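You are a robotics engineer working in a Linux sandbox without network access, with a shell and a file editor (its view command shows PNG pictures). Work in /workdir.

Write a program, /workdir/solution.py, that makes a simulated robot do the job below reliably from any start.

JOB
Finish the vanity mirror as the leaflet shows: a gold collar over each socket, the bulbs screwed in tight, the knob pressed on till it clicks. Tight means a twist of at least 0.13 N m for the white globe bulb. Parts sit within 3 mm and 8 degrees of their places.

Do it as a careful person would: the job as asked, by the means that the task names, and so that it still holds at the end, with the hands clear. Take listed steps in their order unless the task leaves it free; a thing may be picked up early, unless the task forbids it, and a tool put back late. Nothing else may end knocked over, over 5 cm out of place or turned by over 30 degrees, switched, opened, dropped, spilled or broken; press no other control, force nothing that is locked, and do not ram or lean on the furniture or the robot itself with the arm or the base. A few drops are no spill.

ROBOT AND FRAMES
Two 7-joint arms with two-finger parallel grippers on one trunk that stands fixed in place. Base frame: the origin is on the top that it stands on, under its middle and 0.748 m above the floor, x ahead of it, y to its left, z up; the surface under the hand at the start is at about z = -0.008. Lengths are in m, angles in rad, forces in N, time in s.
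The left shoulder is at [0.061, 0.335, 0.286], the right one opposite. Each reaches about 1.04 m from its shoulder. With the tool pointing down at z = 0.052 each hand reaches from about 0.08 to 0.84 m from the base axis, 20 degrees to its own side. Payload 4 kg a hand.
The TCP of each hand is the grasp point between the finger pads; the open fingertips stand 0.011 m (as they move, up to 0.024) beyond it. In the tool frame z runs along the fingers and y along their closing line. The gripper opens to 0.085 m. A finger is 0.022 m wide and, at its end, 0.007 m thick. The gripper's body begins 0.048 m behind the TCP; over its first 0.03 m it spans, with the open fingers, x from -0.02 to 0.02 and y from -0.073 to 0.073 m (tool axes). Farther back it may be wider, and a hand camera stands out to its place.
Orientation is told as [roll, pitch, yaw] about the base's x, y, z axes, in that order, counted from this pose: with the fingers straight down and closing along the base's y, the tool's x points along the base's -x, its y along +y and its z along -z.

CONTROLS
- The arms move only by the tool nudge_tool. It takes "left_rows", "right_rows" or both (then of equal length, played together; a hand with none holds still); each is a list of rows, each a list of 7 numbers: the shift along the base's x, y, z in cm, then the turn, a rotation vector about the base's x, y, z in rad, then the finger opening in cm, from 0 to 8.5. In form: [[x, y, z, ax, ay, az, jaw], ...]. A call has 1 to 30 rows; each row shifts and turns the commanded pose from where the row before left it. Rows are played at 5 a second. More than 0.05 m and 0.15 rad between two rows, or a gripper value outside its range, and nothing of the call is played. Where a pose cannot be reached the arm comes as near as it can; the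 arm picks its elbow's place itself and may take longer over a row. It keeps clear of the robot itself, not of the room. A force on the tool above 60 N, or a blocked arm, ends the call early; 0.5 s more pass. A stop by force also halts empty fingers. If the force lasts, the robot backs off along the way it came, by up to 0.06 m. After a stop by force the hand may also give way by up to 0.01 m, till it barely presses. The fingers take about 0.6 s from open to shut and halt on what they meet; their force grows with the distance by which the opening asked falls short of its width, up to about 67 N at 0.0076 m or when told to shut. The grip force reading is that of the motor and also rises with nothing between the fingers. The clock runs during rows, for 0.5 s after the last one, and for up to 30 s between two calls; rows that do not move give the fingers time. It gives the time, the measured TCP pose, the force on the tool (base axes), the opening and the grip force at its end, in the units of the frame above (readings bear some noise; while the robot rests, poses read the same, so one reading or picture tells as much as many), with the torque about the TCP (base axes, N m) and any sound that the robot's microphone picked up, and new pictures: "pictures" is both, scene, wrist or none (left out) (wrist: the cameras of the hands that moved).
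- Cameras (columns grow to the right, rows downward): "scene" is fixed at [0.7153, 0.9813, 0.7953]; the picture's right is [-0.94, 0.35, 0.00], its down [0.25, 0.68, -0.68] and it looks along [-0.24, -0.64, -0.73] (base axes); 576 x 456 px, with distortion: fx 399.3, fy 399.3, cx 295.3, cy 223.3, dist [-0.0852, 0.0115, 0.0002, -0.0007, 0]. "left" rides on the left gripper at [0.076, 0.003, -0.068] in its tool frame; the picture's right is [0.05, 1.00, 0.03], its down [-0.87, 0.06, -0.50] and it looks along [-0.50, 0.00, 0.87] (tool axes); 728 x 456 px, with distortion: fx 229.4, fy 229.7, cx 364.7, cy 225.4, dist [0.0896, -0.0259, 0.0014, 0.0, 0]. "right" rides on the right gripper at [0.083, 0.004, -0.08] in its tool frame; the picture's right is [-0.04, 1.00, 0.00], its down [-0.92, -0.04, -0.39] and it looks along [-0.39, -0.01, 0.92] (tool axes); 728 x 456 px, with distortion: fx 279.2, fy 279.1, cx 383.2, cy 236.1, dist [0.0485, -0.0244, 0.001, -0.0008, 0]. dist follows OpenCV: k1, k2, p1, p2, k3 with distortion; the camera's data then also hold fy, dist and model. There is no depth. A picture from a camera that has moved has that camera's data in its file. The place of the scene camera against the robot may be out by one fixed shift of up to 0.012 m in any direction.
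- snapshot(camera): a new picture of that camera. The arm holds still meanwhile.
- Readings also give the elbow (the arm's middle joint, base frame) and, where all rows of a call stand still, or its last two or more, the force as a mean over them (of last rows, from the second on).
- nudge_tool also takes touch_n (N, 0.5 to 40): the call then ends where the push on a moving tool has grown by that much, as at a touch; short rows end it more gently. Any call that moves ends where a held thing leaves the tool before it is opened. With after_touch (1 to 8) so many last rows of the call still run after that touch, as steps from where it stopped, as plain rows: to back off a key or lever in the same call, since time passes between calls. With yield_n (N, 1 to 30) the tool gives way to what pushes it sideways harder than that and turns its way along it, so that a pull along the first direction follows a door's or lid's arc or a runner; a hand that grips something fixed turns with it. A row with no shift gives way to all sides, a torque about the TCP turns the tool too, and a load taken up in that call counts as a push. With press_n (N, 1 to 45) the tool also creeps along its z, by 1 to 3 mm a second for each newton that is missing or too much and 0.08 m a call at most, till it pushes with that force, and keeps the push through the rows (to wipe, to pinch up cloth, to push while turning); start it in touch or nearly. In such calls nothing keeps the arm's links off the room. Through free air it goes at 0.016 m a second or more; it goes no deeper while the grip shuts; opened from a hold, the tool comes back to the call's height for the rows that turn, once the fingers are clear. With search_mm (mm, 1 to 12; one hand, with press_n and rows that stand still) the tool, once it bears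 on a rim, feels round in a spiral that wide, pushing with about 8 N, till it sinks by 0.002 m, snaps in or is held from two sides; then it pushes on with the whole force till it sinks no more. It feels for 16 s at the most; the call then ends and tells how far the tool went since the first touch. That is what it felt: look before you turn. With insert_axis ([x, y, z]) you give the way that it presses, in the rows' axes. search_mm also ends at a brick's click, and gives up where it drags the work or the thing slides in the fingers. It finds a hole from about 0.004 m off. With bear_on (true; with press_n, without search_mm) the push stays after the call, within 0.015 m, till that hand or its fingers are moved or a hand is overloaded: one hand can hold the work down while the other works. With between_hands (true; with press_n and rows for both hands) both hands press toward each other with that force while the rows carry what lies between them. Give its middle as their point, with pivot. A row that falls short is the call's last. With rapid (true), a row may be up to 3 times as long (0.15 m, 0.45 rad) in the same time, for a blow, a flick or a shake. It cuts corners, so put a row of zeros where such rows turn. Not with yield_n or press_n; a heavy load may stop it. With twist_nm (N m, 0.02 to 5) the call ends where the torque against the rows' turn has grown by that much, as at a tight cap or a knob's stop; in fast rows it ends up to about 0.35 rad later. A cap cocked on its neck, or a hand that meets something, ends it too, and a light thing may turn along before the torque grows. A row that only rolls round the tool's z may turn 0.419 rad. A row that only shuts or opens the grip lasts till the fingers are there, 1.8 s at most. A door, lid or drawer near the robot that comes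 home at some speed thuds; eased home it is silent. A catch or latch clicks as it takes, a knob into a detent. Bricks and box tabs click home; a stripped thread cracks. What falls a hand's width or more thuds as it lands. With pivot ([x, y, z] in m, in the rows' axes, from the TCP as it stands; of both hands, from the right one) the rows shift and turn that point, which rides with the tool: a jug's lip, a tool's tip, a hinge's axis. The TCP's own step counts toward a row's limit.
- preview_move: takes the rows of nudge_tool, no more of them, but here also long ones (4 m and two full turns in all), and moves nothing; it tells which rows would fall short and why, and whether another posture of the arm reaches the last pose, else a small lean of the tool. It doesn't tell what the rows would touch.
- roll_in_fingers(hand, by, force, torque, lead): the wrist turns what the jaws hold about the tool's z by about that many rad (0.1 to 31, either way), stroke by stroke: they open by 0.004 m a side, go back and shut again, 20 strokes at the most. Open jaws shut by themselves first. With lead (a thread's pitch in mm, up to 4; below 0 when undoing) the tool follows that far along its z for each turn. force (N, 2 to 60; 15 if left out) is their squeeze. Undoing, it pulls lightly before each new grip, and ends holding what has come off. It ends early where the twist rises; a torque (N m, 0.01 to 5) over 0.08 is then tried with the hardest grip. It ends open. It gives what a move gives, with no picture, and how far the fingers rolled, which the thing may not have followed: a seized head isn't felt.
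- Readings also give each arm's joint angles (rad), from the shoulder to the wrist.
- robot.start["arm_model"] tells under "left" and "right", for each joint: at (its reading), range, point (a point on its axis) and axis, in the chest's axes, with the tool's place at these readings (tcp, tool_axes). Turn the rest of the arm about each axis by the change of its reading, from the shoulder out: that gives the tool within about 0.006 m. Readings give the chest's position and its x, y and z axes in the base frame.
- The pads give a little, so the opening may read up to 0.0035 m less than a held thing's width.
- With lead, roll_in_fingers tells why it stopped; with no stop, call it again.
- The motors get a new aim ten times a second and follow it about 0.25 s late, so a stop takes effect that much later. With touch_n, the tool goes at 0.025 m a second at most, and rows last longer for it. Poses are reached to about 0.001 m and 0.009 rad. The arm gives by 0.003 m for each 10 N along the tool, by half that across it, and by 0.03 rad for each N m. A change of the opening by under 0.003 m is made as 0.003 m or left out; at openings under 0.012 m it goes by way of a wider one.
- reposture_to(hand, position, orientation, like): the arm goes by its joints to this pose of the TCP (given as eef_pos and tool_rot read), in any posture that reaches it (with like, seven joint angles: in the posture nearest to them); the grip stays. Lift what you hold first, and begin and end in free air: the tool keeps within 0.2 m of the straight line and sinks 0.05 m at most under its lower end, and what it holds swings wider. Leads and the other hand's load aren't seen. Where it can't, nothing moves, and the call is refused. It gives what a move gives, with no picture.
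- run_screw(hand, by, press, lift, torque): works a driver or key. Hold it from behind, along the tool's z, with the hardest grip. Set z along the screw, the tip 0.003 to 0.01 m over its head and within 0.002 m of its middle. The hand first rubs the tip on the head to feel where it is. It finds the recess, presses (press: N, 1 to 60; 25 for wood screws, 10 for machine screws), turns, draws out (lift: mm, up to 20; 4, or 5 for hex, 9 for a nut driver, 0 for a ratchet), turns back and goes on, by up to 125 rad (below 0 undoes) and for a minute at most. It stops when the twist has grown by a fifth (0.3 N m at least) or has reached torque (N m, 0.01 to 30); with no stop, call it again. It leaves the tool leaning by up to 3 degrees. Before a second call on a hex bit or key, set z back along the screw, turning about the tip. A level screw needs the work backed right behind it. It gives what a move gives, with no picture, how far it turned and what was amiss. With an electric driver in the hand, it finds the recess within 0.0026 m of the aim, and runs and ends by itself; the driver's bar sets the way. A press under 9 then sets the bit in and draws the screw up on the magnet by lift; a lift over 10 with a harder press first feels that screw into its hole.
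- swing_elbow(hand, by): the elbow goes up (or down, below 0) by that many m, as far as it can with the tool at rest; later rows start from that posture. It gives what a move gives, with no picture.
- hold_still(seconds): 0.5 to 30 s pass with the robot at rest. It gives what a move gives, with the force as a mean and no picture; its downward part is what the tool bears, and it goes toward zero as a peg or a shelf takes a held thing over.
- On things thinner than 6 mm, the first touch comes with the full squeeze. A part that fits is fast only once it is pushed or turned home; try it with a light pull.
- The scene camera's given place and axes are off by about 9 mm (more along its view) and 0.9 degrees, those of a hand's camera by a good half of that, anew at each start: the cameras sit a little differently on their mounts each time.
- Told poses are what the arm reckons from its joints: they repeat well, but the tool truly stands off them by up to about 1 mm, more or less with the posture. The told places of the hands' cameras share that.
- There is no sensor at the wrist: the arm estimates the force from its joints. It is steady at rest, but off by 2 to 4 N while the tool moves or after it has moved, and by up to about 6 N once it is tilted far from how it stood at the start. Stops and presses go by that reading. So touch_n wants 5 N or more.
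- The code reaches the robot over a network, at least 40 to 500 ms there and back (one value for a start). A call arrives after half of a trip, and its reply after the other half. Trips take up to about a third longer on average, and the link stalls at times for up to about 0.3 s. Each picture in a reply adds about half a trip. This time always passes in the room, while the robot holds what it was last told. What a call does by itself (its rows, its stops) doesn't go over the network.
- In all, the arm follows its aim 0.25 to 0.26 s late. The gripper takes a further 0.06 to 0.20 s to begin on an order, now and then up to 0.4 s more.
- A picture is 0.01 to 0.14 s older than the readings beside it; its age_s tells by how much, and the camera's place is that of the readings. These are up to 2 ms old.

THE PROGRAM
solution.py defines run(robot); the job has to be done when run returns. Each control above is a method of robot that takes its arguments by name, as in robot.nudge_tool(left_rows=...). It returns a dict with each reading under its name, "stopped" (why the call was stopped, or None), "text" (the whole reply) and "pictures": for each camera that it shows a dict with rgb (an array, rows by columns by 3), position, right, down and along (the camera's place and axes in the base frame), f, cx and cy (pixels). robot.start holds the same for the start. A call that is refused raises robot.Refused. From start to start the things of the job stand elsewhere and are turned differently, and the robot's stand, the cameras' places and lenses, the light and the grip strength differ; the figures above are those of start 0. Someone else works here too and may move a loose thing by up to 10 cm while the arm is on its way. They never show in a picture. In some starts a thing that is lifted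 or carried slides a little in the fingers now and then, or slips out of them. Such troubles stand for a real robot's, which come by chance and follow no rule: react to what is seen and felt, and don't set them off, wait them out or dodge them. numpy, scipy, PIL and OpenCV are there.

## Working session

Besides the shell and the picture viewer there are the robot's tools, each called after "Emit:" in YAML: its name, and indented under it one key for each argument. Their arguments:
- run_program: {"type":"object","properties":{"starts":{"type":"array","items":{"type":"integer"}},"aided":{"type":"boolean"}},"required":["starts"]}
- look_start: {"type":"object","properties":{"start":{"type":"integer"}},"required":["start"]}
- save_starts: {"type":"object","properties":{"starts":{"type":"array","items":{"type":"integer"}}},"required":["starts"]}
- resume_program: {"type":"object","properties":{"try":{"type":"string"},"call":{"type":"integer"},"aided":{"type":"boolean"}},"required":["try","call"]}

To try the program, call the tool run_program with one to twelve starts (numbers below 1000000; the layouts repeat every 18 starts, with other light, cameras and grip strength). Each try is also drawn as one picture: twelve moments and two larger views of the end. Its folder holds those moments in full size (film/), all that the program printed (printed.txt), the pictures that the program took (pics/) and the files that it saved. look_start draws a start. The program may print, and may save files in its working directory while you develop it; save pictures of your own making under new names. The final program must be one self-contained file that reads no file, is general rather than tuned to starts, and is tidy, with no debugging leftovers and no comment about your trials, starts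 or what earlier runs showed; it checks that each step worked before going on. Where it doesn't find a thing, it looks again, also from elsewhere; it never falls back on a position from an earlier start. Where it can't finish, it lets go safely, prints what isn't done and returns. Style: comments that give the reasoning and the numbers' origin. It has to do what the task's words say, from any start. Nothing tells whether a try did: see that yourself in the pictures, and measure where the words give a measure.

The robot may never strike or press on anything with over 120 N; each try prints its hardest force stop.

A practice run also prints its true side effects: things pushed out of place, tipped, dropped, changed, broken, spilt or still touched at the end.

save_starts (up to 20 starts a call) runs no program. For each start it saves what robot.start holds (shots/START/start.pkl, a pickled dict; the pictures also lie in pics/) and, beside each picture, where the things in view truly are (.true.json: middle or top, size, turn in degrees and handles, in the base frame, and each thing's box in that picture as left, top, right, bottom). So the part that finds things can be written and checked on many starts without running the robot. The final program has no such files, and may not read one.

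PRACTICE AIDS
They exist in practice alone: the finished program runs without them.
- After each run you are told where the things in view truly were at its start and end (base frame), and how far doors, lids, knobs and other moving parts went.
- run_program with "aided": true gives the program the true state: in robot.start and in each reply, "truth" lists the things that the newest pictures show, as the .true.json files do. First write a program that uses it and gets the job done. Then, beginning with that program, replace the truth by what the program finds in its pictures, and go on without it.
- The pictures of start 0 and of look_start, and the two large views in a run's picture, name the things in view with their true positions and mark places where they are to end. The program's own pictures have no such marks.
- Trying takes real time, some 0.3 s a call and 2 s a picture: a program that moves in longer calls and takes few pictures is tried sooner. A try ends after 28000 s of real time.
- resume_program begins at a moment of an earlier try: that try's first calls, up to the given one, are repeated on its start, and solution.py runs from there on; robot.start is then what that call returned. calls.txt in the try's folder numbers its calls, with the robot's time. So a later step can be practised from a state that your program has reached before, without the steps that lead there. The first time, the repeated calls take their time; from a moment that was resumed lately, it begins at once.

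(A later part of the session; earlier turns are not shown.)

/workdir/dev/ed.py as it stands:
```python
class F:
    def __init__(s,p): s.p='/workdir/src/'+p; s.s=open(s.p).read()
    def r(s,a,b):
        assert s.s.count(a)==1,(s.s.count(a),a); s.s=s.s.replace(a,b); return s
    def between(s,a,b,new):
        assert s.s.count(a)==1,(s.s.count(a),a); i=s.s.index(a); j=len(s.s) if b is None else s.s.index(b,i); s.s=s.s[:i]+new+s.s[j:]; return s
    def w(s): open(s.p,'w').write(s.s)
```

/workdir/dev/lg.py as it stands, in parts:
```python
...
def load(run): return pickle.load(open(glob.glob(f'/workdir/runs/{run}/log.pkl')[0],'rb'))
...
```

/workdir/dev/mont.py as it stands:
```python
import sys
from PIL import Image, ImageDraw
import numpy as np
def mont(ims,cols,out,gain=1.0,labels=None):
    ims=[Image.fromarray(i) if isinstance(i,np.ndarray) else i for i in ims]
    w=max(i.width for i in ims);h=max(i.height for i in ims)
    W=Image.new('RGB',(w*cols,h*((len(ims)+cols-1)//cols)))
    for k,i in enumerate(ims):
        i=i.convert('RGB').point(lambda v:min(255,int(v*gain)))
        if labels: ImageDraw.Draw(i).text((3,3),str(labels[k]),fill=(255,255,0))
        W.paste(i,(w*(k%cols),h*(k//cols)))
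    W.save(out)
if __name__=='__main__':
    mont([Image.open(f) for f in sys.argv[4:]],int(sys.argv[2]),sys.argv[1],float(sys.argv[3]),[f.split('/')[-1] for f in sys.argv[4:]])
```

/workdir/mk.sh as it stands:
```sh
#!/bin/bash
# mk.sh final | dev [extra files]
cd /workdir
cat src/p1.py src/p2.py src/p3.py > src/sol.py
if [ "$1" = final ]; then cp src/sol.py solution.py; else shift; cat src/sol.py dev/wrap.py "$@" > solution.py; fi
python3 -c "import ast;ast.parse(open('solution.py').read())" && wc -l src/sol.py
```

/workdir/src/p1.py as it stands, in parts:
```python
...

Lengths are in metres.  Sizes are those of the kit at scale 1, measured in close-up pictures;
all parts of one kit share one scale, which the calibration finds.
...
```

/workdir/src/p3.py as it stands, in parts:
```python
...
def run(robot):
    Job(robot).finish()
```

```bash
cd /workdir && python3 - <<'E'
import sys; sys.path.insert(0,'dev')
from ed import F
F('p1.py').r("@dataclass(frozen=True)\nclass Shape","@dataclass(frozen=True, eq=False)\nclass Shape").w()
E
cat > dev/smoke.py <<'E'
# replays a log through the current program until it diverges; catches plain Python errors
from lg import *
import traceback
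L=load(sys.argv[1])
class Done(BaseException): pass
class R:
    class Refused(Exception): pass
    i=0
    def rep(s,i):
        r=dict(L[i]['rep']); r['pictures']={c:{**p,'rgb':cv2.imdecode(p['rgb'],1)} for c,p in r.get('pictures',{}).items()}; r['text']=''; return r
    def nudge_tool(s,**k):
        s.i+=1
        if s.i>=len(L) or k['pictures']!=L[s.i]['args'].get('pictures'): raise Done
        return s.rep(s.i)
r=R(); r.start=r.rep(0)
try: run(r); print('ran to end',r.i)
except Done: print('diverged at',r.i,'of',len(L))
E
./mk.sh dev; python3 dev/smoke.py 011_start2 2>&1 | tail -5
```

```text
949 src/sol.py
the fingers did not close on the collar
the fingers did not close on the collar
the fingers did not close on the collar
the fingers did not close on the collar
diverged at 39 of 368
```

Emit:
run_program:
  starts: [5]
  aided: true

```text
start 5: the program ran to its end; ended at 788 s after 280 calls; force stops 0; side effects: none; picture: runs/013_start5/film.png
truly, at the start (base frame, m): pink vanity mirror middle [0.596, 0.449, 0.014], turned -136.0 degrees; gold bulb collar middle [0.696, 0.702, 0.003], turned -84.0 degrees; gold bulb collar middle [0.753, 0.663, 0.003], turned 134.0 degrees; gold bulb collar middle [0.804, 0.572, 0.003], turned 93.0 degrees; gold bulb collar middle [0.655, 0.668, 0.003], turned 42.0 degrees; gold bulb collar middle [0.728, 0.605, 0.003], turned 15.0 degrees; gold bulb collar middle [0.746, 0.547, 0.003], turned -142.0 degrees; white globe bulb middle [0.393, 0.377, 0.027], turned 37.0 degrees; white globe bulb middle [0.434, 0.31, 0.027], turned -168.0 degrees; white globe bulb middle [0.476, 0.243, 0.027], turned 117.0 degrees; white globe bulb middle [0.338, 0.342, 0.027], turned 150.0 degrees; white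 globe bulb middle [0.379, 0.276, 0.027], turned -23.0 degrees; white globe bulb middle [0.421, 0.209, 0.027], turned 32.0 degrees; black dimmer knob middle [0.636, 0.721, 0.003], turned -176.0 degrees; blue collar tray middle [0.715, 0.651, -0.003], turned -141.0 degrees; purple pyjama t-shirt middle [0.3, 0.081, 0.021], its own corners (two of the hem, then the upper outer ends) [[0.323, -0.028, -0.003], [0.194, 0.064, -0.003], [0.244, 0.056, 0.01], [0.376, 0.05, -0.004]], the middle of its top edge [0.259, 0.148, -0.003], 21% lying open
truly, at the end (base frame, m): pink vanity mirror middle [0.582, 0.452, 0.014], turned -163.0 degrees; gold bulb collar middle [0.462, 0.502, 0.027], turned -112.0 degrees; gold bulb collar middle [0.486, 0.423, 0.027], turned 109.0 degrees; gold bulb collar middle [0.511, 0.343, 0.027], turned 146.0 degrees; gold bulb collar middle [0.654, 0.561, 0.027], turned -51.0 degrees; gold bulb collar middle [0.702, 0.402, 0.027], turned 8.0 degrees; gold bulb collar middle [0.678, 0.481, 0.027], turned 50.0 degrees; white globe bulb middle [0.891, 0.49, -0.009], turned 162.0 degrees; white globe bulb middle [0.678, 0.481, 0.051], turned 75.0 degrees; white globe bulb middle [0.654, 0.561, 0.059], turned 10.0 degrees; white globe bulb middle [0.462, 0.503, 0.051], turned 165.0 degrees; white globe bulb middle [0.769, 0.332, 0.007], turned -24.0 degrees; white globe bulb middle [0.71, 0.395, 0.049], turned -73.0 degrees; black dimmer knob middle [0.642, 0.725, 0.003], turned -177.0 degrees; grey bulb tray middle [0.407, 0.293, 0.002], turned -148.0 degrees; blue collar tray middle [0.72, 0.654, -0.003], turned -142.0 degrees
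the fingers met something beside the collar
the socket is not where it was seen
the socket is not where it was seen
the socket is not where it was seen
the socket is not where it was seen
the knob is gone
no loose knob is in sight
no loose knob is in sight
the socket is not where it was seen
the socket is not where it was seen
the fingers met something beside the bulb
the socket is not where it was seen
the bulb does not sit right
the socket is not where it was seen
no loose bulb is in sight
the bulb is gone
no loose bulb is in sight
no loose bulb is in sight
no loose bulb is in sight
no loose bulb is in sight
```

```bash
cd /workdir && cat mk.sh && wc -l src/*.py && cat src/p1.py
```

```text
#!/bin/bash
# mk.sh final | dev [extra files]
cd /workdir
cat src/p1.py src/p2.py src/p3.py > src/sol.py
if [ "$1" = final ]; then cp src/sol.py solution.py; else shift; cat src/sol.py dev/wrap.py "$@" > solution.py; fi
python3 -c "import ast;ast.parse(open('solution.py').read())" && wc -l src/sol.py
  407 src/p1.py
  149 src/p2.py
  393 src/p3.py
  949 src/sol.py
 1898 total
"""Finishes the vanity mirror with the left arm, in the leaflet's order: collars, knob, bulbs.

The hand's camera first calibrates itself on the mirror's six sockets, which also gives the
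table's height and the size of the kit.  Each part is then measured from close by, gripped,
measured again in the fingers, lowered by touch and checked in a last picture.  A step that
fails starts over from a new look at the table.

Lengths are in metres.  Sizes are those of the kit at scale 1, measured in close-up pictures;
all parts of one kit share one scale, which the calibration finds.
"""
from dataclasses import dataclass, replace
from functools import cached_property

import cv2
import numpy as np
from scipy import ndimage
from scipy.optimize import least_squares
from scipy.spatial.transform import Rotation

MM = 0.001
UP = np.array([0.0, 0.0, 1.0])

# The mirror, in its own axes: heights count from the table, the shaft lies toward -y.
TABLE_GUESS = -0.008                    # the task's figure, good to about 1 cm
MIRROR_HALF = (130 * MM, 120 * MM)
GLASS = (-74 * MM, 74 * MM, -63 * MM, 109 * MM)     # outer edge of its gold frame
SOCKETS = np.array([[x, y] for x in (-102, 102) for y in (-85, 0, 85)]) * MM
SHAFT = np.array([0, -92]) * MM
FACE, NUT_TOP, SHAFT_TOP, BORE_TOP, SOCKET_TOP = np.array([28, 30, 38.7, 44.5, 46]) * MM

# Colours are compared as logarithms of R, G and B: differences between neighbouring patches
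# then depend neither on the exposure nor on the camera's colour cast.
LIGHT = np.float32([1, 1, 1]) / 3
YELLOW = np.float32([0.5, 0.5, -1])
PINK = np.float32([1.2, -2, 0.8])


@dataclass(frozen=True, eq=False)
class Shape:
    """An upright cylinder; of a bulb, the globe.  Its place is that of its middle."""
    name: str
    radius: float
    half_height: float
    bevel: float
    edge: np.ndarray        # the colour that grows outward across its outline; None for any
    contrast: float         # the least likeness that counts: about half of what it usually shows


BORE = Shape("socket", 7.3 * MM, 0.0, 0.0, LIGHT - YELLOW / 3, 0.15)
COLLAR = Shape("collar", 17.8 * MM, 8 * MM, 1.0 * MM, -YELLOW, 0.13)
KNOB = Shape("knob", 11.8 * MM, 8.5 * MM, 0.5 * MM, LIGHT, 0.35)
BULB = Shape("bulb", 20.3 * MM, 20.3 * MM, 0.0, None, 0.14)
STEM = 42 * MM                          # from the globe's middle to the bulb's tip
TRAY_FLOOR, TRAY_RIM, GLOBE_IN_TRAY = np.array([3.7, 15, 48]) * MM
GLOBE_LOOSE, GLOBE_TIGHT = np.array([80, 72]) * MM      # in a socket, before and after screwing
PITCH = 2.8 * MM


def unit(vectors):
    return vectors / np.linalg.norm(vectors, axis=-1, keepdims=True)


def heading(angle):
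    """Level unit vectors at these angles from the base's x."""
    return np.stack([np.cos(angle), np.sin(angle), np.zeros_like(angle)], -1)


def ring(count):
    return heading(np.arange(count) * 2 * np.pi / count)


def apart(a, b):
    """Distance seen from above."""
    return np.linalg.norm(np.asarray(a)[..., :2] - np.asarray(b)[..., :2], axis=-1)


def grid(middle, half, step, yaw=0.0):
    """A level square of points; rows run along its y, columns along its x."""
    count = round(half / step)
    ticks = np.arange(-count, count + 1) * step
    return (middle + ticks[None, :, None] * heading(yaw)
            + ticks[:, None, None] * heading(yaw + np.pi / 2))


def robust_solve(matrix, values, spread):
    """Least squares that shrugs off stray edges; spread is each unknown's expected size."""
    weights = np.ones(len(values))
    for tolerance in np.array([2, 1, 0.6, 0.4, 0.3, 0.3, 0.3]) * MM:
        rows = np.vstack([matrix * weights[:, None], np.diag(MM / np.asarray(spread))])
        wanted = np.r_[values * weights, np.zeros(len(spread))]
        answer = np.linalg.lstsq(rows, wanted, rcond=None)[0]
        misses = values - matrix @ answer
        weights = 1 / np.hypot(1, misses / tolerance)
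    return answer, misses


@dataclass(frozen=True)
class Mirror:
    x: float
    y: float
    table: float
    yaw: float
    scale: float

    def point(self, xy, height):
        """Base frame place of points given in the mirror's own axes."""
        xy = np.asarray(xy, float)
        offset = (xy[..., :1] * heading(self.yaw) + xy[..., 1:] * heading(self.yaw + np.pi / 2)
                  + height * UP)
        return np.array([self.x, self.y, self.table]) + self.scale * offset

    def level(self, height):
        return self.table + self.scale * height

    def covers(self, points, margin=0.0):
        offset = (points - self.point((0, 0), 0)) / self.scale
        return ((abs(offset @ heading(self.yaw)) < MIRROR_HALF[0] + margin)
                & (abs(offset @ heading(self.yaw + np.pi / 2)) < MIRROR_HALF[1] + margin))


# ---------------------------------------------------------------------------------- seeing

def fingertip(opening):
    """How far the fingertips stand beyond the TCP: they swing back as the jaws open."""
    return np.interp(opening, [0.024, 0.035, 0.045, 0.06, 0.085],
                     [0.0237, 0.0228, 0.0215, 0.0187, 0.011])


class View:
    """One picture and the place it was taken from.  What the hand hides reads as NaN."""

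    def __init__(self, picture, mount=np.zeros(6), hand=None):
        self.picture = picture
        self.hand = hand                # TCP, tool axes and opening, for the hand's camera
        self.remount(mount)

    def remount(self, mount):
        """Corrects the told camera pose by a shift and a turn in the camera's own axes."""
        told = np.stack([self.picture[axis] for axis in ("right", "down", "along")], 1)
        self.eye = self.picture["position"] + told @ mount[:3]
        self.axes = told @ Rotation.from_rotvec(mount[3:]).as_matrix()

    def pixels(self, points):
        lens = self.picture
        local = (points - self.eye.astype(points.dtype)) @ self.axes.astype(points.dtype)
        depth = np.maximum(local[..., 2], MM)
        x, y = local[..., 0] / depth, local[..., 1] / depth
        k1, k2, p1, p2, k3 = map(float, lens["dist"])
        r2 = np.minimum(x * x + y * y, 3.0)     # farther out the polynomial folds back
        gain = 1 + r2 * (k1 + r2 * (k2 + r2 * k3)) + 2 * p1 * y + 2 * p2 * x
        return np.stack([float(lens["cx"]) + float(lens["f"]) * (x * gain + p2 * r2),
                         float(lens["cy"]) + float(lens["fy"]) * (y * gain + p1 * r2)], -1)

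    def behind_hand(self):
        """The pixels that the gripper covers, with about 2 mm to spare."""
        tcp, tool, opening = self.hand
        tip, pad = fingertip(opening) / MM + 2, opening / 2 / MM - 1
        # Each piece spans two sections, in mm of the tool's axes: z, inner y, outer y, half x.
        pieces = [[(tip, pad, pad + 11, 13), (tip - 42, pad, pad + 28, 15)],       # finger
                  [(tip - 42, pad + 4, pad + 32, 20), (-48, 8, 73, 21)],           # its links
                  [(-46, 0, 73, 22), (-62, 0, 73, 40)]]                            # body
        mask = np.zeros(self.picture["rgb"].shape[:2], np.uint8)
        for piece in pieces:
            for side in (-1, 1):
                corners = np.array([[x, side * y, z] for z, inner, outer, half in piece
                                    for x in (-half, half) for y in (inner, outer)]) * MM
                hull = cv2.convexHull(np.int32(self.pixels(tcp + corners @ tool.T).round()))
                cv2.fillConvexPoly(mask, hull, 1)
        return mask > 0

    @cached_property
    def rgb(self):
        image = np.float32(self.picture["rgb"])
        if self.hand is not None:
            image[self.behind_hand()] = np.nan
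        return image

    @cached_property
    def log(self):
        # The added 6 keeps the grain of black things small.
        return np.log(cv2.GaussianBlur(self.rgb, (3, 3), 0.8) + 6)

    @cached_property
    def usual_pink(self):
        return np.nanpercentile(self.log[::8, ::8] @ PINK, 35)

    def sample(self, image, points):
        """The image's colours where these points (any array of them) are seen."""
        flat = np.float32(self.pixels(points)).reshape(len(points), -1, 2)
        colours = cv2.remap(image, np.clip(flat, -9, 9999), None, cv2.INTER_LINEAR,
                            borderValue=(np.nan,) * 3)
        return colours.reshape(points.shape)

    def edges(self, points, outward, span, colour):
        """How far outward of each point, within span, the colour grows fastest; else NaN.

        With no colour any change counts: a white globe may be lighter or darker than its ground.
        """
        pixel = np.linalg.norm(points.mean(0) - self.eye) / self.picture["f"]
        step = pixel / 4
        count = int(span / step) + 6
        offsets = np.arange(-count, count + 1) * step
        colours = self.sample(self.rgb, points[:, None] + offsets[:, None] * outward[:, None])
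        slope = ndimage.gaussian_filter(colours, (0.7, 3, 0), order=(0, 1, 0), truncate=2,
                                        mode=("wrap", "nearest", "nearest"))[:, 5:-5]
        if colour is None:
            slope = slope / (colours[:, 5:-5] + 6)
            strength = np.sqrt((slope @ LIGHT) ** 2 + (2 * slope @ YELLOW) ** 2
                               + (slope @ PINK) ** 2)
        else:
            strength = slope @ colour
        best = np.clip(np.nan_to_num(strength).argmax(1), 1, strength.shape[1] - 2)
        before, peak, after = (strength[np.arange(len(points)), best + i] for i in (-1, 0, 1))
        found = (peak > 0) & (peak > before) & (peak >= after)
        bend = np.where(found, 2 * peak - before - after, np.nan)
        return offsets[5 + best] + step * (after - before) / (2 * bend)


def outline(shape, scale, places, eye, count):
    """Points on a shape's outline as seen from eye, and the outward direction at each."""
    places = np.asarray(places)[..., None, :]
    around = ring(count).astype(places.dtype)
    sight = places - eye.astype(places.dtype)
    radius = float(shape.radius * scale)
    if shape is not BULB:
        # Where the wall faces away its top edge bounds the shape, elsewhere its foot.
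        away = (around * sight).sum(-1) + radius > 0
        points = places + radius * around
        points[..., 2] += np.where(away, 1, -1) * (shape.half_height - shape.bevel) * scale
        return points, np.broadcast_to(around, points.shape)
    sine = radius / np.linalg.norm(sight, axis=-1, keepdims=True)
    sight = unit(sight)
    across = unit(np.cross(sight, around[0]))
    rim = around[:, :1] * across + around[:, 1:2] * np.cross(sight, across)
    outward = np.sqrt(1 - sine ** 2) * rim - sine * sight
    return places + radius * outward, outward


def fit_shape(views, shape, scale, place, span=4 * MM, height_doubt=0.01 * MM):
    """Moves a shape onto its edges in the views.

    Returns its place and the share of its outline that is borne out within 0.7 mm.
    """
    place, growth, share = np.array(place, float), 0.0, 0.0
    for reach in (span, span / 2 + MM / 2, 1.5 * MM):
        rows, offsets = [], []
        for view in views:
            points, outward = outline(shape, scale, place, view.eye, 48)
            found = view.edges(points + growth * outward, outward, reach, shape.edge)
            seen = ~np.isnan(found)
            if seen.any():
                # Only the part of a shift that is square to the line of sight shows.
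                sight = points - view.eye
                normal = outward - UP * ((outward * sight).sum(1) / sight[:, 2])[:, None]
                rows.append(np.c_[normal, np.ones(48)][seen])
                offsets.append(found[seen] + growth)
        if not rows:
            return place, 0.0
        answer, misses = robust_solve(np.vstack(rows), np.concatenate(offsets),
                                      [span, span, height_doubt, MM])
        place, growth = place + answer[:3], answer[3]
        share = np.sum(abs(misses) < 0.7 * MM) / (48 * len(rows))
    return place, share


def likeness(view, shape, scale, places):
    """How clearly the view shows the shape at each place: its contrast most of the way round."""
    points, outward = outline(shape, scale, np.float32(places), view.eye, 12)
    step = (view.sample(view.log, points - 2.5 * MM * outward)
            - view.sample(view.log, points + 2.5 * MM * outward))
    if shape is COLLAR:
        contrast = step @ YELLOW
    elif shape is BULB:
        contrast = np.sqrt(np.maximum(step @ LIGHT, 0) ** 2 + (step @ YELLOW) ** 2
                           + np.minimum(step @ PINK, 0) ** 2)
    else:
        contrast = -step @ LIGHT - abs(step @ YELLOW)
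    ranked = np.sort(contrast, -1)                      # NaN sorts last
    return np.where(np.isnan(ranked[..., 8]), np.nan, ranked[..., 1:5].mean(-1))


def find_shapes(view, shape, scale, places):
    """The shapes that the view shows on a grid of places, the clearest first."""
    score = np.nan_to_num(likeness(view, shape, scale, places))
    peaks = (score == ndimage.maximum_filter(score, 11)) & (score > shape.contrast)
    found = []
    for contrast, place in sorted(zip(score[peaks], places[peaks]), key=lambda p: -p[0])[:20]:
        place, share = fit_shape([view], shape, scale, place)
        found.append((contrast * (0.5 + share), place))
    return sorted((pair for pair in found if pair[0] > 1.3 * shape.contrast), key=lambda p: -p[0])


def find_ledges(view, middle, parts, scale):
    """Points round middle, at its height, with a sharp edge that is no part's: a tray's rim."""
    points = grid(middle, 50 * MM, MM)
    light = view.sample(view.log, points) @ LIGHT
    slope = ndimage.gaussian_gradient_magnitude(light, 0.8, truncate=2.5)
    # Shadows fade by up to 4 percent a millimetre; a rim's edge is about twice as sharp.
    ledges = points[::2, ::2][slope[::2, ::2] > 0.05]
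    for shape, place in parts:
        for z in place[2] + np.array([-1, 0, 1]) * shape.half_height * scale:
            passing = view.eye + (ledges - view.eye) * (view.eye[2] - z) / (view.eye - middle)[2]
            ledges = ledges[apart(passing, place) > shape.radius * scale + 2.5 * MM]
    return ledges


def mirror_likeness(pink):
    """Scores each cell of a 5 mm map as the middle of a mirror that lies square to the map.

    The mirror shows as three broad pink bands; its glass and its surroundings are not pink.
    """
    layers = np.dstack([np.nan_to_num(pink), np.float32(~np.isnan(pink))])

    def mean(x, y, width, depth):                       # a patch of the mirror, in mm
        sums = cv2.blur(layers, (width // 5, depth // 5), borderType=cv2.BORDER_CONSTANT)
        means = sums[..., 0] / np.where(sums[..., 1] > 0.3, sums[..., 1], np.nan)
        return np.roll(means, (-y // 5, -x // 5), (0, 1))

    bands = np.array([mean(-100, 0, 45, 225), mean(100, 0, 45, 225), mean(0, -90, 155, 45)])
    rest = np.array([mean(0, 25, 135, 155), mean(-145, 0, 15, 225), mean(145, 0, 15, 225),
                     mean(0, -135, 245, 15), mean(0, 135, 245, 15)])
    rest = np.where(np.isnan(rest), rest[0], rest)
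    return np.nan_to_num((bands.min(0) + bands.mean(0) - rest.max(0) - rest.mean(0)) / 2, nan=-1)


def spot_mirror(view, middle, half, scale):
    """The likeliest mirror near a point of the table, to about 1 cm, and how clear it is."""
    best, best_score = None, -np.inf
    for yaw in np.radians(np.arange(0, 360, 3)):
        points = grid(middle + scale * FACE * UP, half, 5 * MM * scale, yaw)
        colours = view.sample(view.log, np.float32(points))
        pink = np.clip(colours @ PINK - view.usual_pink, 0, 0.4)
        # Purple cloth is just as poor in green, but holds more blue than red.
        score = mirror_likeness(pink * (colours[..., 0] > colours[..., 2]))
        at = np.unravel_index(score.argmax(), score.shape)
        if score[at] > best_score:
            best, best_score = Mirror(*points[at][:2], middle[2], yaw, scale), score[at]
    return best, best_score


def fit_frame(view, mirror, span, scale_doubt=1e-6):
    """Moves the mirror onto the gold frame of its glass; also gives the share borne out."""
    left, right, low, high = GLASS
    corners = np.array([[left, low], [right, low], [right, high], [left, high], [left, low]])
    along = np.linspace(0.06, 0.94, 24)[:, None]
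    frame = np.vstack([a + along * (b - a) for a, b in zip(corners, corners[1:])])
    share = 0.0
    for reach in (span, span / 3 + MM, 2 * MM):
        points = mirror.point(frame, FACE)
        outward = heading(mirror.yaw + np.repeat([-1, 0, 1, 2], 24) * np.pi / 2)
        offsets = view.edges(points, outward, reach, PINK - YELLOW)
        seen = ~np.isnan(offsets)
        lever = points - mirror.point((0, 0), FACE)
        rows = np.c_[outward[:, :2], np.cross(lever, outward)[:, 2], (lever * outward).sum(1)]
        (dx, dy, turn, growth), misses = robust_solve(rows[seen], offsets[seen],
                                                      [span, span, 0.1, scale_doubt])
        mirror = Mirror(mirror.x + dx, mirror.y + dy, mirror.table, mirror.yaw + turn,
                        mirror.scale * (1 + growth))
        share = np.sum(abs(misses) < 1.5 * MM) / len(frame)
    return mirror, share


def find_bores(view, mirror, sockets, span):
    """Where the view shows the bores of these sockets, each looked for within span."""
    found = {}
    for socket in sockets:
        place = mirror.point(SOCKETS[socket], BORE_TOP)
        # Beyond 50 degrees from the vertical the near rim hides the bore's edge.
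        if unit(view.eye - place)[2] < np.cos(np.radians(50)):
            continue
        places = grid(place, span, MM)
        score = np.nan_to_num(likeness(view, BORE, mirror.scale, places), nan=-1)
        at = np.unravel_index(score.argmax(), score.shape)
        place, share = fit_shape([view], BORE, mirror.scale, places[at], 2 * MM)
        if score[at] > BORE.contrast and share > 0.75:
            found[socket] = place
    return found


def calibrate(views, mirror):
    """Fits the camera's mount and the mirror's place, height and scale to the six bores.

    The told place of the camera is out by many millimetres, but by the same in every
    picture; views from several sides and leans tell that error from the mirror's place.
    """
    mount = np.zeros(6)
    for rough in (True, False, False):
        sightings = []
        for view in views:
            guess = fit_frame(view, mirror, 16 * MM, 0.1)[0] if rough else mirror
            bores = find_bores(view, guess, range(6), (8 if rough else 2) * MM)
            sightings += [(view, socket, view.pixels(place)) for socket, place in bores.items()]
        if len(sightings) < 18:
            return None

        def misses(unknowns):
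            bores = Mirror(*unknowns[:5]).point(SOCKETS, BORE_TOP)
            for view in views:
                view.remount(unknowns[5:])
            return np.concatenate([view.pixels(bores[socket]) - pixel
                                   for view, socket, pixel in sightings] + [10 * unknowns[5:]])

        first = [mirror.x, mirror.y, mirror.table, mirror.yaw, mirror.scale, *mount]
        answer = least_squares(misses, first, loss="soft_l1", f_scale=0.5, x_scale=0.01).x
        error = np.median(abs(misses(answer)))
        mirror, mount = Mirror(*answer[:5]), answer[5:]
    return (mirror, mount) if error < 0.6 else None
```

```bash
cd /workdir && cat src/p2.py && cat dev/wrap.py dev/lg.py dev/ed.py
```

```text
# ---------------------------------------------------------------------------------- moving

# From the arm's model: the wrist lies 0.3095 behind the TCP and keeps between 0.243 and 0.735
# from the shoulder.  About a centimetre is left at either end.
SHOULDER = np.array([0.06, 0.33, 0.286])
WRIST = np.array([0, 0, -0.3095])
REACH = (0.255, 0.724)
OPEN = 0.085


class Setback(Exception):
    """A step went wrong and has to start over."""


def tool_axes(yaw, lean):
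    """The hand leans only about its closing line, so the pads stay square to upright parts.

    A positive lean raises the camera and puts the wrist on the side that yaw points to.
    """
    return Rotation.from_euler("yz", [lean, yaw]).as_matrix() @ np.diag([-1.0, 1.0, -1.0])


def bearing(place):
    return np.arctan2(place[1] - SHOULDER[1], place[0] - SHOULDER[0])


@dataclass(frozen=True)
class Pose:
    tcp: np.ndarray
    yaw: float
    lean: float = 0.0

    @classmethod
    def putting(cls, point, place, yaw, lean=0.0):
        """The pose that puts a point, given in the tool's axes, at a place."""
        return cls(place - tool_axes(yaw, lean) @ point, yaw, lean)

    def carrying(self, points):
        return self.tcp + points @ tool_axes(self.yaw, self.lean).T

    def shifted(self, shift):
        return replace(self, tcp=self.tcp + shift)

    def at_height(self, z):
        return self.shifted((z - self.tcp[2]) * UP)

    def reachable(self):
        wrist = self.carrying(WRIST)
        # The last joint is at its stop where the yaw equals the arm's bearing; how the elbow
        # swings moves that by some 0.3 rad.
        return (REACH[0] <= np.linalg.norm(wrist - SHOULDER) <= REACH[1]
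                and 0.5 < bearing(wrist) - self.yaw < 2 * np.pi - 0.5)

    def within_reach(self):
        """This pose, moved level toward the shoulder or from it as far as the arm needs."""
        wrist = self.carrying(WRIST)
        near, far = np.sqrt(np.maximum(np.square(REACH) - (wrist[2] - SHOULDER[2]) ** 2, 0.03))
        radius = apart(wrist, SHOULDER)
        return self.shifted((np.clip(radius, near, far) - radius) * heading(bearing(wrist)))


class Arm:
    """The left arm.  Rows count from the commanded pose, which is not told, so it is tracked."""

    def __init__(self, robot):
        self.robot = robot
        self.reply = robot.start
        self.mount = np.zeros(6)
        self.opening = OPEN
        self.aim = Pose(self.tcp, self.reply["left_tool_rot"][2], self.reply["left_tool_rot"][1])
        self.aim_axes = self.axes

    @property
    def tcp(self):
        return np.array(self.reply["left_eef_pos"])

    @property
    def axes(self):
        turn = Rotation.from_euler("xyz", self.reply["left_tool_rot"])
        return turn.as_matrix() @ tool_axes(0, 0)

    @property
    def width(self):
        return self.reply["left_gripper_width"]

    @property
    def push(self):
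        return self.reply["left_force"][2]

    @property
    def twist(self):
        return self.reply["left_ft_torque"][2]

    def view(self):
        """The picture that came with the last reply."""
        return View(self.reply["pictures"]["left"], self.mount, (self.tcp, self.axes, self.width))

    def send(self, rows, look=False, **guard):
        rows = [[float(value) for value in (*row, self.opening * 100)] for row in rows]
        self.reply = self.robot.nudge_tool(left_rows=rows, pictures="wrist" if look else "none",
                                           **guard)

    def grip(self, opening, look=False):
        self.opening = min(opening, OPEN)
        self.send(np.zeros((2, 6)), look)

    def take_stock(self):
        """Corrects the tracked command, at rest in free air; readings scatter 0.4 mm about it."""
        error = Rotation.from_matrix(self.axes @ self.aim_axes.T).as_rotvec()
        self.aim = self.aim.shifted(0.4 * (self.tcp - self.aim.tcp))
        self.aim_axes = Rotation.from_rotvec(0.4 * error).as_matrix() @ self.aim_axes

    def move(self, *goals, step=0.03, turn=0.14, look=False, **guard):
        """Goes through the goals by rows of step and turn; True if the guard stopped it."""
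        path = [self.aim]
        for goal in goals:
            start = path[-1]
            shift, yaw, lean = goal.tcp - start.tcp, goal.yaw - start.yaw, goal.lean - start.lean
            count = int(max(np.linalg.norm(shift) / step, np.hypot(yaw, lean) / turn)) + 1
            between = [Pose(start.tcp + part * shift, start.yaw + part * yaw,
                            start.lean + part * lean) for part in np.arange(1, count) / count]
            path += [pose.within_reach() for pose in between] + [goal]
        if look:
            path += [path[-1]] * 2      # the arm has to be at rest for the picture
        while path:
            poses, path = path[:30], path[30:]
            if self.play(poses, look and not path, guard):
                return True
        return False

    def play(self, poses, look, guard):
        rows, tcp, axes = [], self.aim.tcp, self.aim_axes
        for pose in poses:
            wanted = tool_axes(pose.yaw, pose.lean)
            turn = Rotation.from_matrix(wanted @ axes.T).as_rotvec()
            rows.append([*(pose.tcp - tcp) * 100, *turn])
            tcp, axes = pose.tcp, wanted
        self.send(rows, look, **guard)
        if self.reply["stopped"] is None and apart(self.tcp, tcp) < 0.01:
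            self.aim, self.aim_axes = poses[-1], axes
            return False
        # After a stop the robot takes the pose that it has got to as the command.
        nearest = min(poses, key=lambda pose: abs(tool_axes(pose.yaw, pose.lean) - self.axes).sum())
        self.aim, self.aim_axes = replace(nearest, tcp=self.tcp), self.axes
        if not guard:
            raise Setback("the arm was stopped on its way")
        return True


# ======================= dev wrapper (not part of the final program)
import pickle, traceback, functools, time as _time
np.set_printoptions(precision=4, suppress=True, linewidth=220)
_f=open('dbg.txt','w'); _log=[]; _stack=[]; _J=[None]
def P(*a): print(len(_log),*a,file=_f,flush=True)
class _Robot:
    def __init__(s,r): s._r=r; s.start=r.start; s.Refused=r.Refused; s.truth=r.start.get('truth'); s.last=r.start; s.keep('start',{},r.start)
    def keep(s,name,k,rep):
        j=_J[0]; d={x:v for x,v in rep.items() if x not in('text','arm_model') and not x.startswith(('right','chest'))}
        _log.append(dict(name=name,args=k,rep=d,stack=list(_stack),mirror=None if j is None or j.mirror is None else tuple(vars(j.mirror).values()),mount=None if j is None else j.arm.mount))
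    def __getattr__(s,name):
        def call(**k):
            rep=getattr(s._r,name)(**k); s.keep(name,k,rep)
            if rep.get('pictures') and rep.get('truth'): s.truth=rep['truth']
            if name=='nudge_tool':
                s.last=rep
                if rep['stopped'] or 'heard' in rep or any('reach' in x for x in rep): P('   !',_stack[-1:],rep['stopped'],rep.get('heard'),[x for x in rep if 'reach' in x],rep['left_force'],rep['left_ft_torque'][2])
            return rep
        return call
def _short(v):
    if isinstance(v,Shape): return v.name
    if isinstance(v,(View,)): return 'V'
    if isinstance(v,list) and v and isinstance(v[0],Pose): return '..'
    if isinstance(v,(list,tuple)): return [_short(x) for x in v][:4]
    if isinstance(v,np.ndarray): return str(np.round(v*1e3,1)) if v.size<7 else 'arr'
    if isinstance(v,dict): return list(v)
    if isinstance(v,Pose): return '%s y%.2f l%.2f'%(np.round(v.tcp*1e3,1),v.yaw,v.lean)
    if isinstance(v,float): return float('%.4g'%v)
    return v if isinstance(v,(int,str,type(None))) else type(v).__name__
def _trace(cls,name,show=True):
    f=getattr(cls,name,None)
    if f is None: return
    @functools.wraps(f)
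    def g(self,*a,**k):
        _J[0]=self; _stack.append(name)
        try:
            r=f(self,*a,**k)
            if show and 'look_at' not in _stack: P(' '*len(_stack)+name,*[_short(x) for x in a],'->',_short(r),'t=%.0f'%self.arm.reply['time_s'])
            return r
        except Setback as e:
            if not getattr(e,'told',0): P('SETBACK',_stack,e); e.told=1
            raise
        finally: _stack.pop()
    setattr(cls,name,g)
for _n in [n for n,v in vars(Job).items() if callable(v) and n[0]!='_' and n not in 'seat obstacles hand_points resting_places grasps overviews first_views width foot'.split()]:
    _trace(Job,_n,_n not in('travel','look_at','note_parts','track_mirror'))
_run=run
def run(robot):
    try: _run(_Robot(robot))
    except Exception: P(traceback.format_exc()); raise
    finally:
        P('cpu',_time.process_time())
        for e in _log:
            for c,p in list(e['rep'].get('pictures',{}).items()):
                e['rep']['pictures']={**e['rep']['pictures'],c:{**p,'rgb':cv2.imencode('.png',p['rgb'])[1]}}
        pickle.dump(_log,open('log.pkl','wb'))
import sys; sys.path[:0]=['/workdir/dev','/workdir/src']
import pickle, glob, warnings
from sol import *
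from mont import mont
np.set_printoptions(precision=1,suppress=True,linewidth=220)
NAMES={COLLAR:'gold bulb collar',KNOB:'black dimmer knob',BULB:'white globe bulb'}
def load(run): return pickle.load(open(glob.glob(f'/workdir/runs/{run}/log.pkl')[0],'rb'))
def axes(r): return Rotation.from_euler('xyz',r['left_tool_rot']).as_matrix()@np.diag([-1.,1,-1])
def view(e,cam='left'):
    r=e['rep']; p=dict(r['pictures'][cam]); p['rgb']=cv2.imdecode(p['rgb'],1)
    if cam!='left': return View(p)
    return View(p,np.zeros(6) if e['mount'] is None else e['mount'],(np.array(r['left_eef_pos']),axes(r),r['left_gripper_width']))
def haspic(e): return 'left' in e['rep'].get('pictures',{})
def things(e,name): return [t for t in e['rep'].get('truth',[]) if name in t['name']]
def near(e,name,p=None):
    T=things(e,name); p=e['rep']['left_eef_pos'] if p is None else p
    return min(T,key=lambda t:apart(t['centre'],p)) if T else None
def line(i,e):
    r=e['rep']
    if 'left_eef_pos' not in r: return f"{i} {e['name']}"
    return f"{i} {e['stack'][-1] if e['stack'] else ''} {np.array(r['left_eef_pos'])*1e3} y{r['left_tool_rot'][2]:.3f} F{np.array(r['left_force'])} T{r['left_ft_torque'][2]:.2f} w{r['left_gripper_width']*1e3:.1f} g{r['left_gripper_force']:.0f} {'STOP' if r['stopped'] else ''} {r.get('heard','')}"
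def crop(v,X,half,size=300):
    u=v.pixels(np.array(X,float)); h=int(half/np.linalg.norm(X-v.eye)*v.picture['f'])
    im=cv2.resize(cv2.getRectSubPix(v.picture['rgb'],(2*h,2*h),tuple(map(float,u))),(size,size),interpolation=cv2.INTER_CUBIC)
    return im,lambda P:(v.pixels(np.array(P,float))-u)*size/(2*h)+size/2-.5
def dots(im,uv,c=(255,0,0)):
    for q in np.reshape(uv,(-1,2)):
        if np.isfinite(q).all(): cv2.circle(im,tuple(np.int32(q.round())),1,c,-1)
class F:
    def __init__(s,p): s.p='/workdir/src/'+p; s.s=open(s.p).read()
    def r(s,a,b):
        assert s.s.count(a)==1,(s.s.count(a),a); s.s=s.s.replace(a,b); return s
    def between(s,a,b,new):
        assert s.s.count(a)==1,(s.s.count(a),a); i=s.s.index(a); j=len(s.s) if b is None else s.s.index(b,i); s.s=s.s[:i]+new+s.s[j:]; return s
    def w(s): open(s.p,'w').write(s.s)
```

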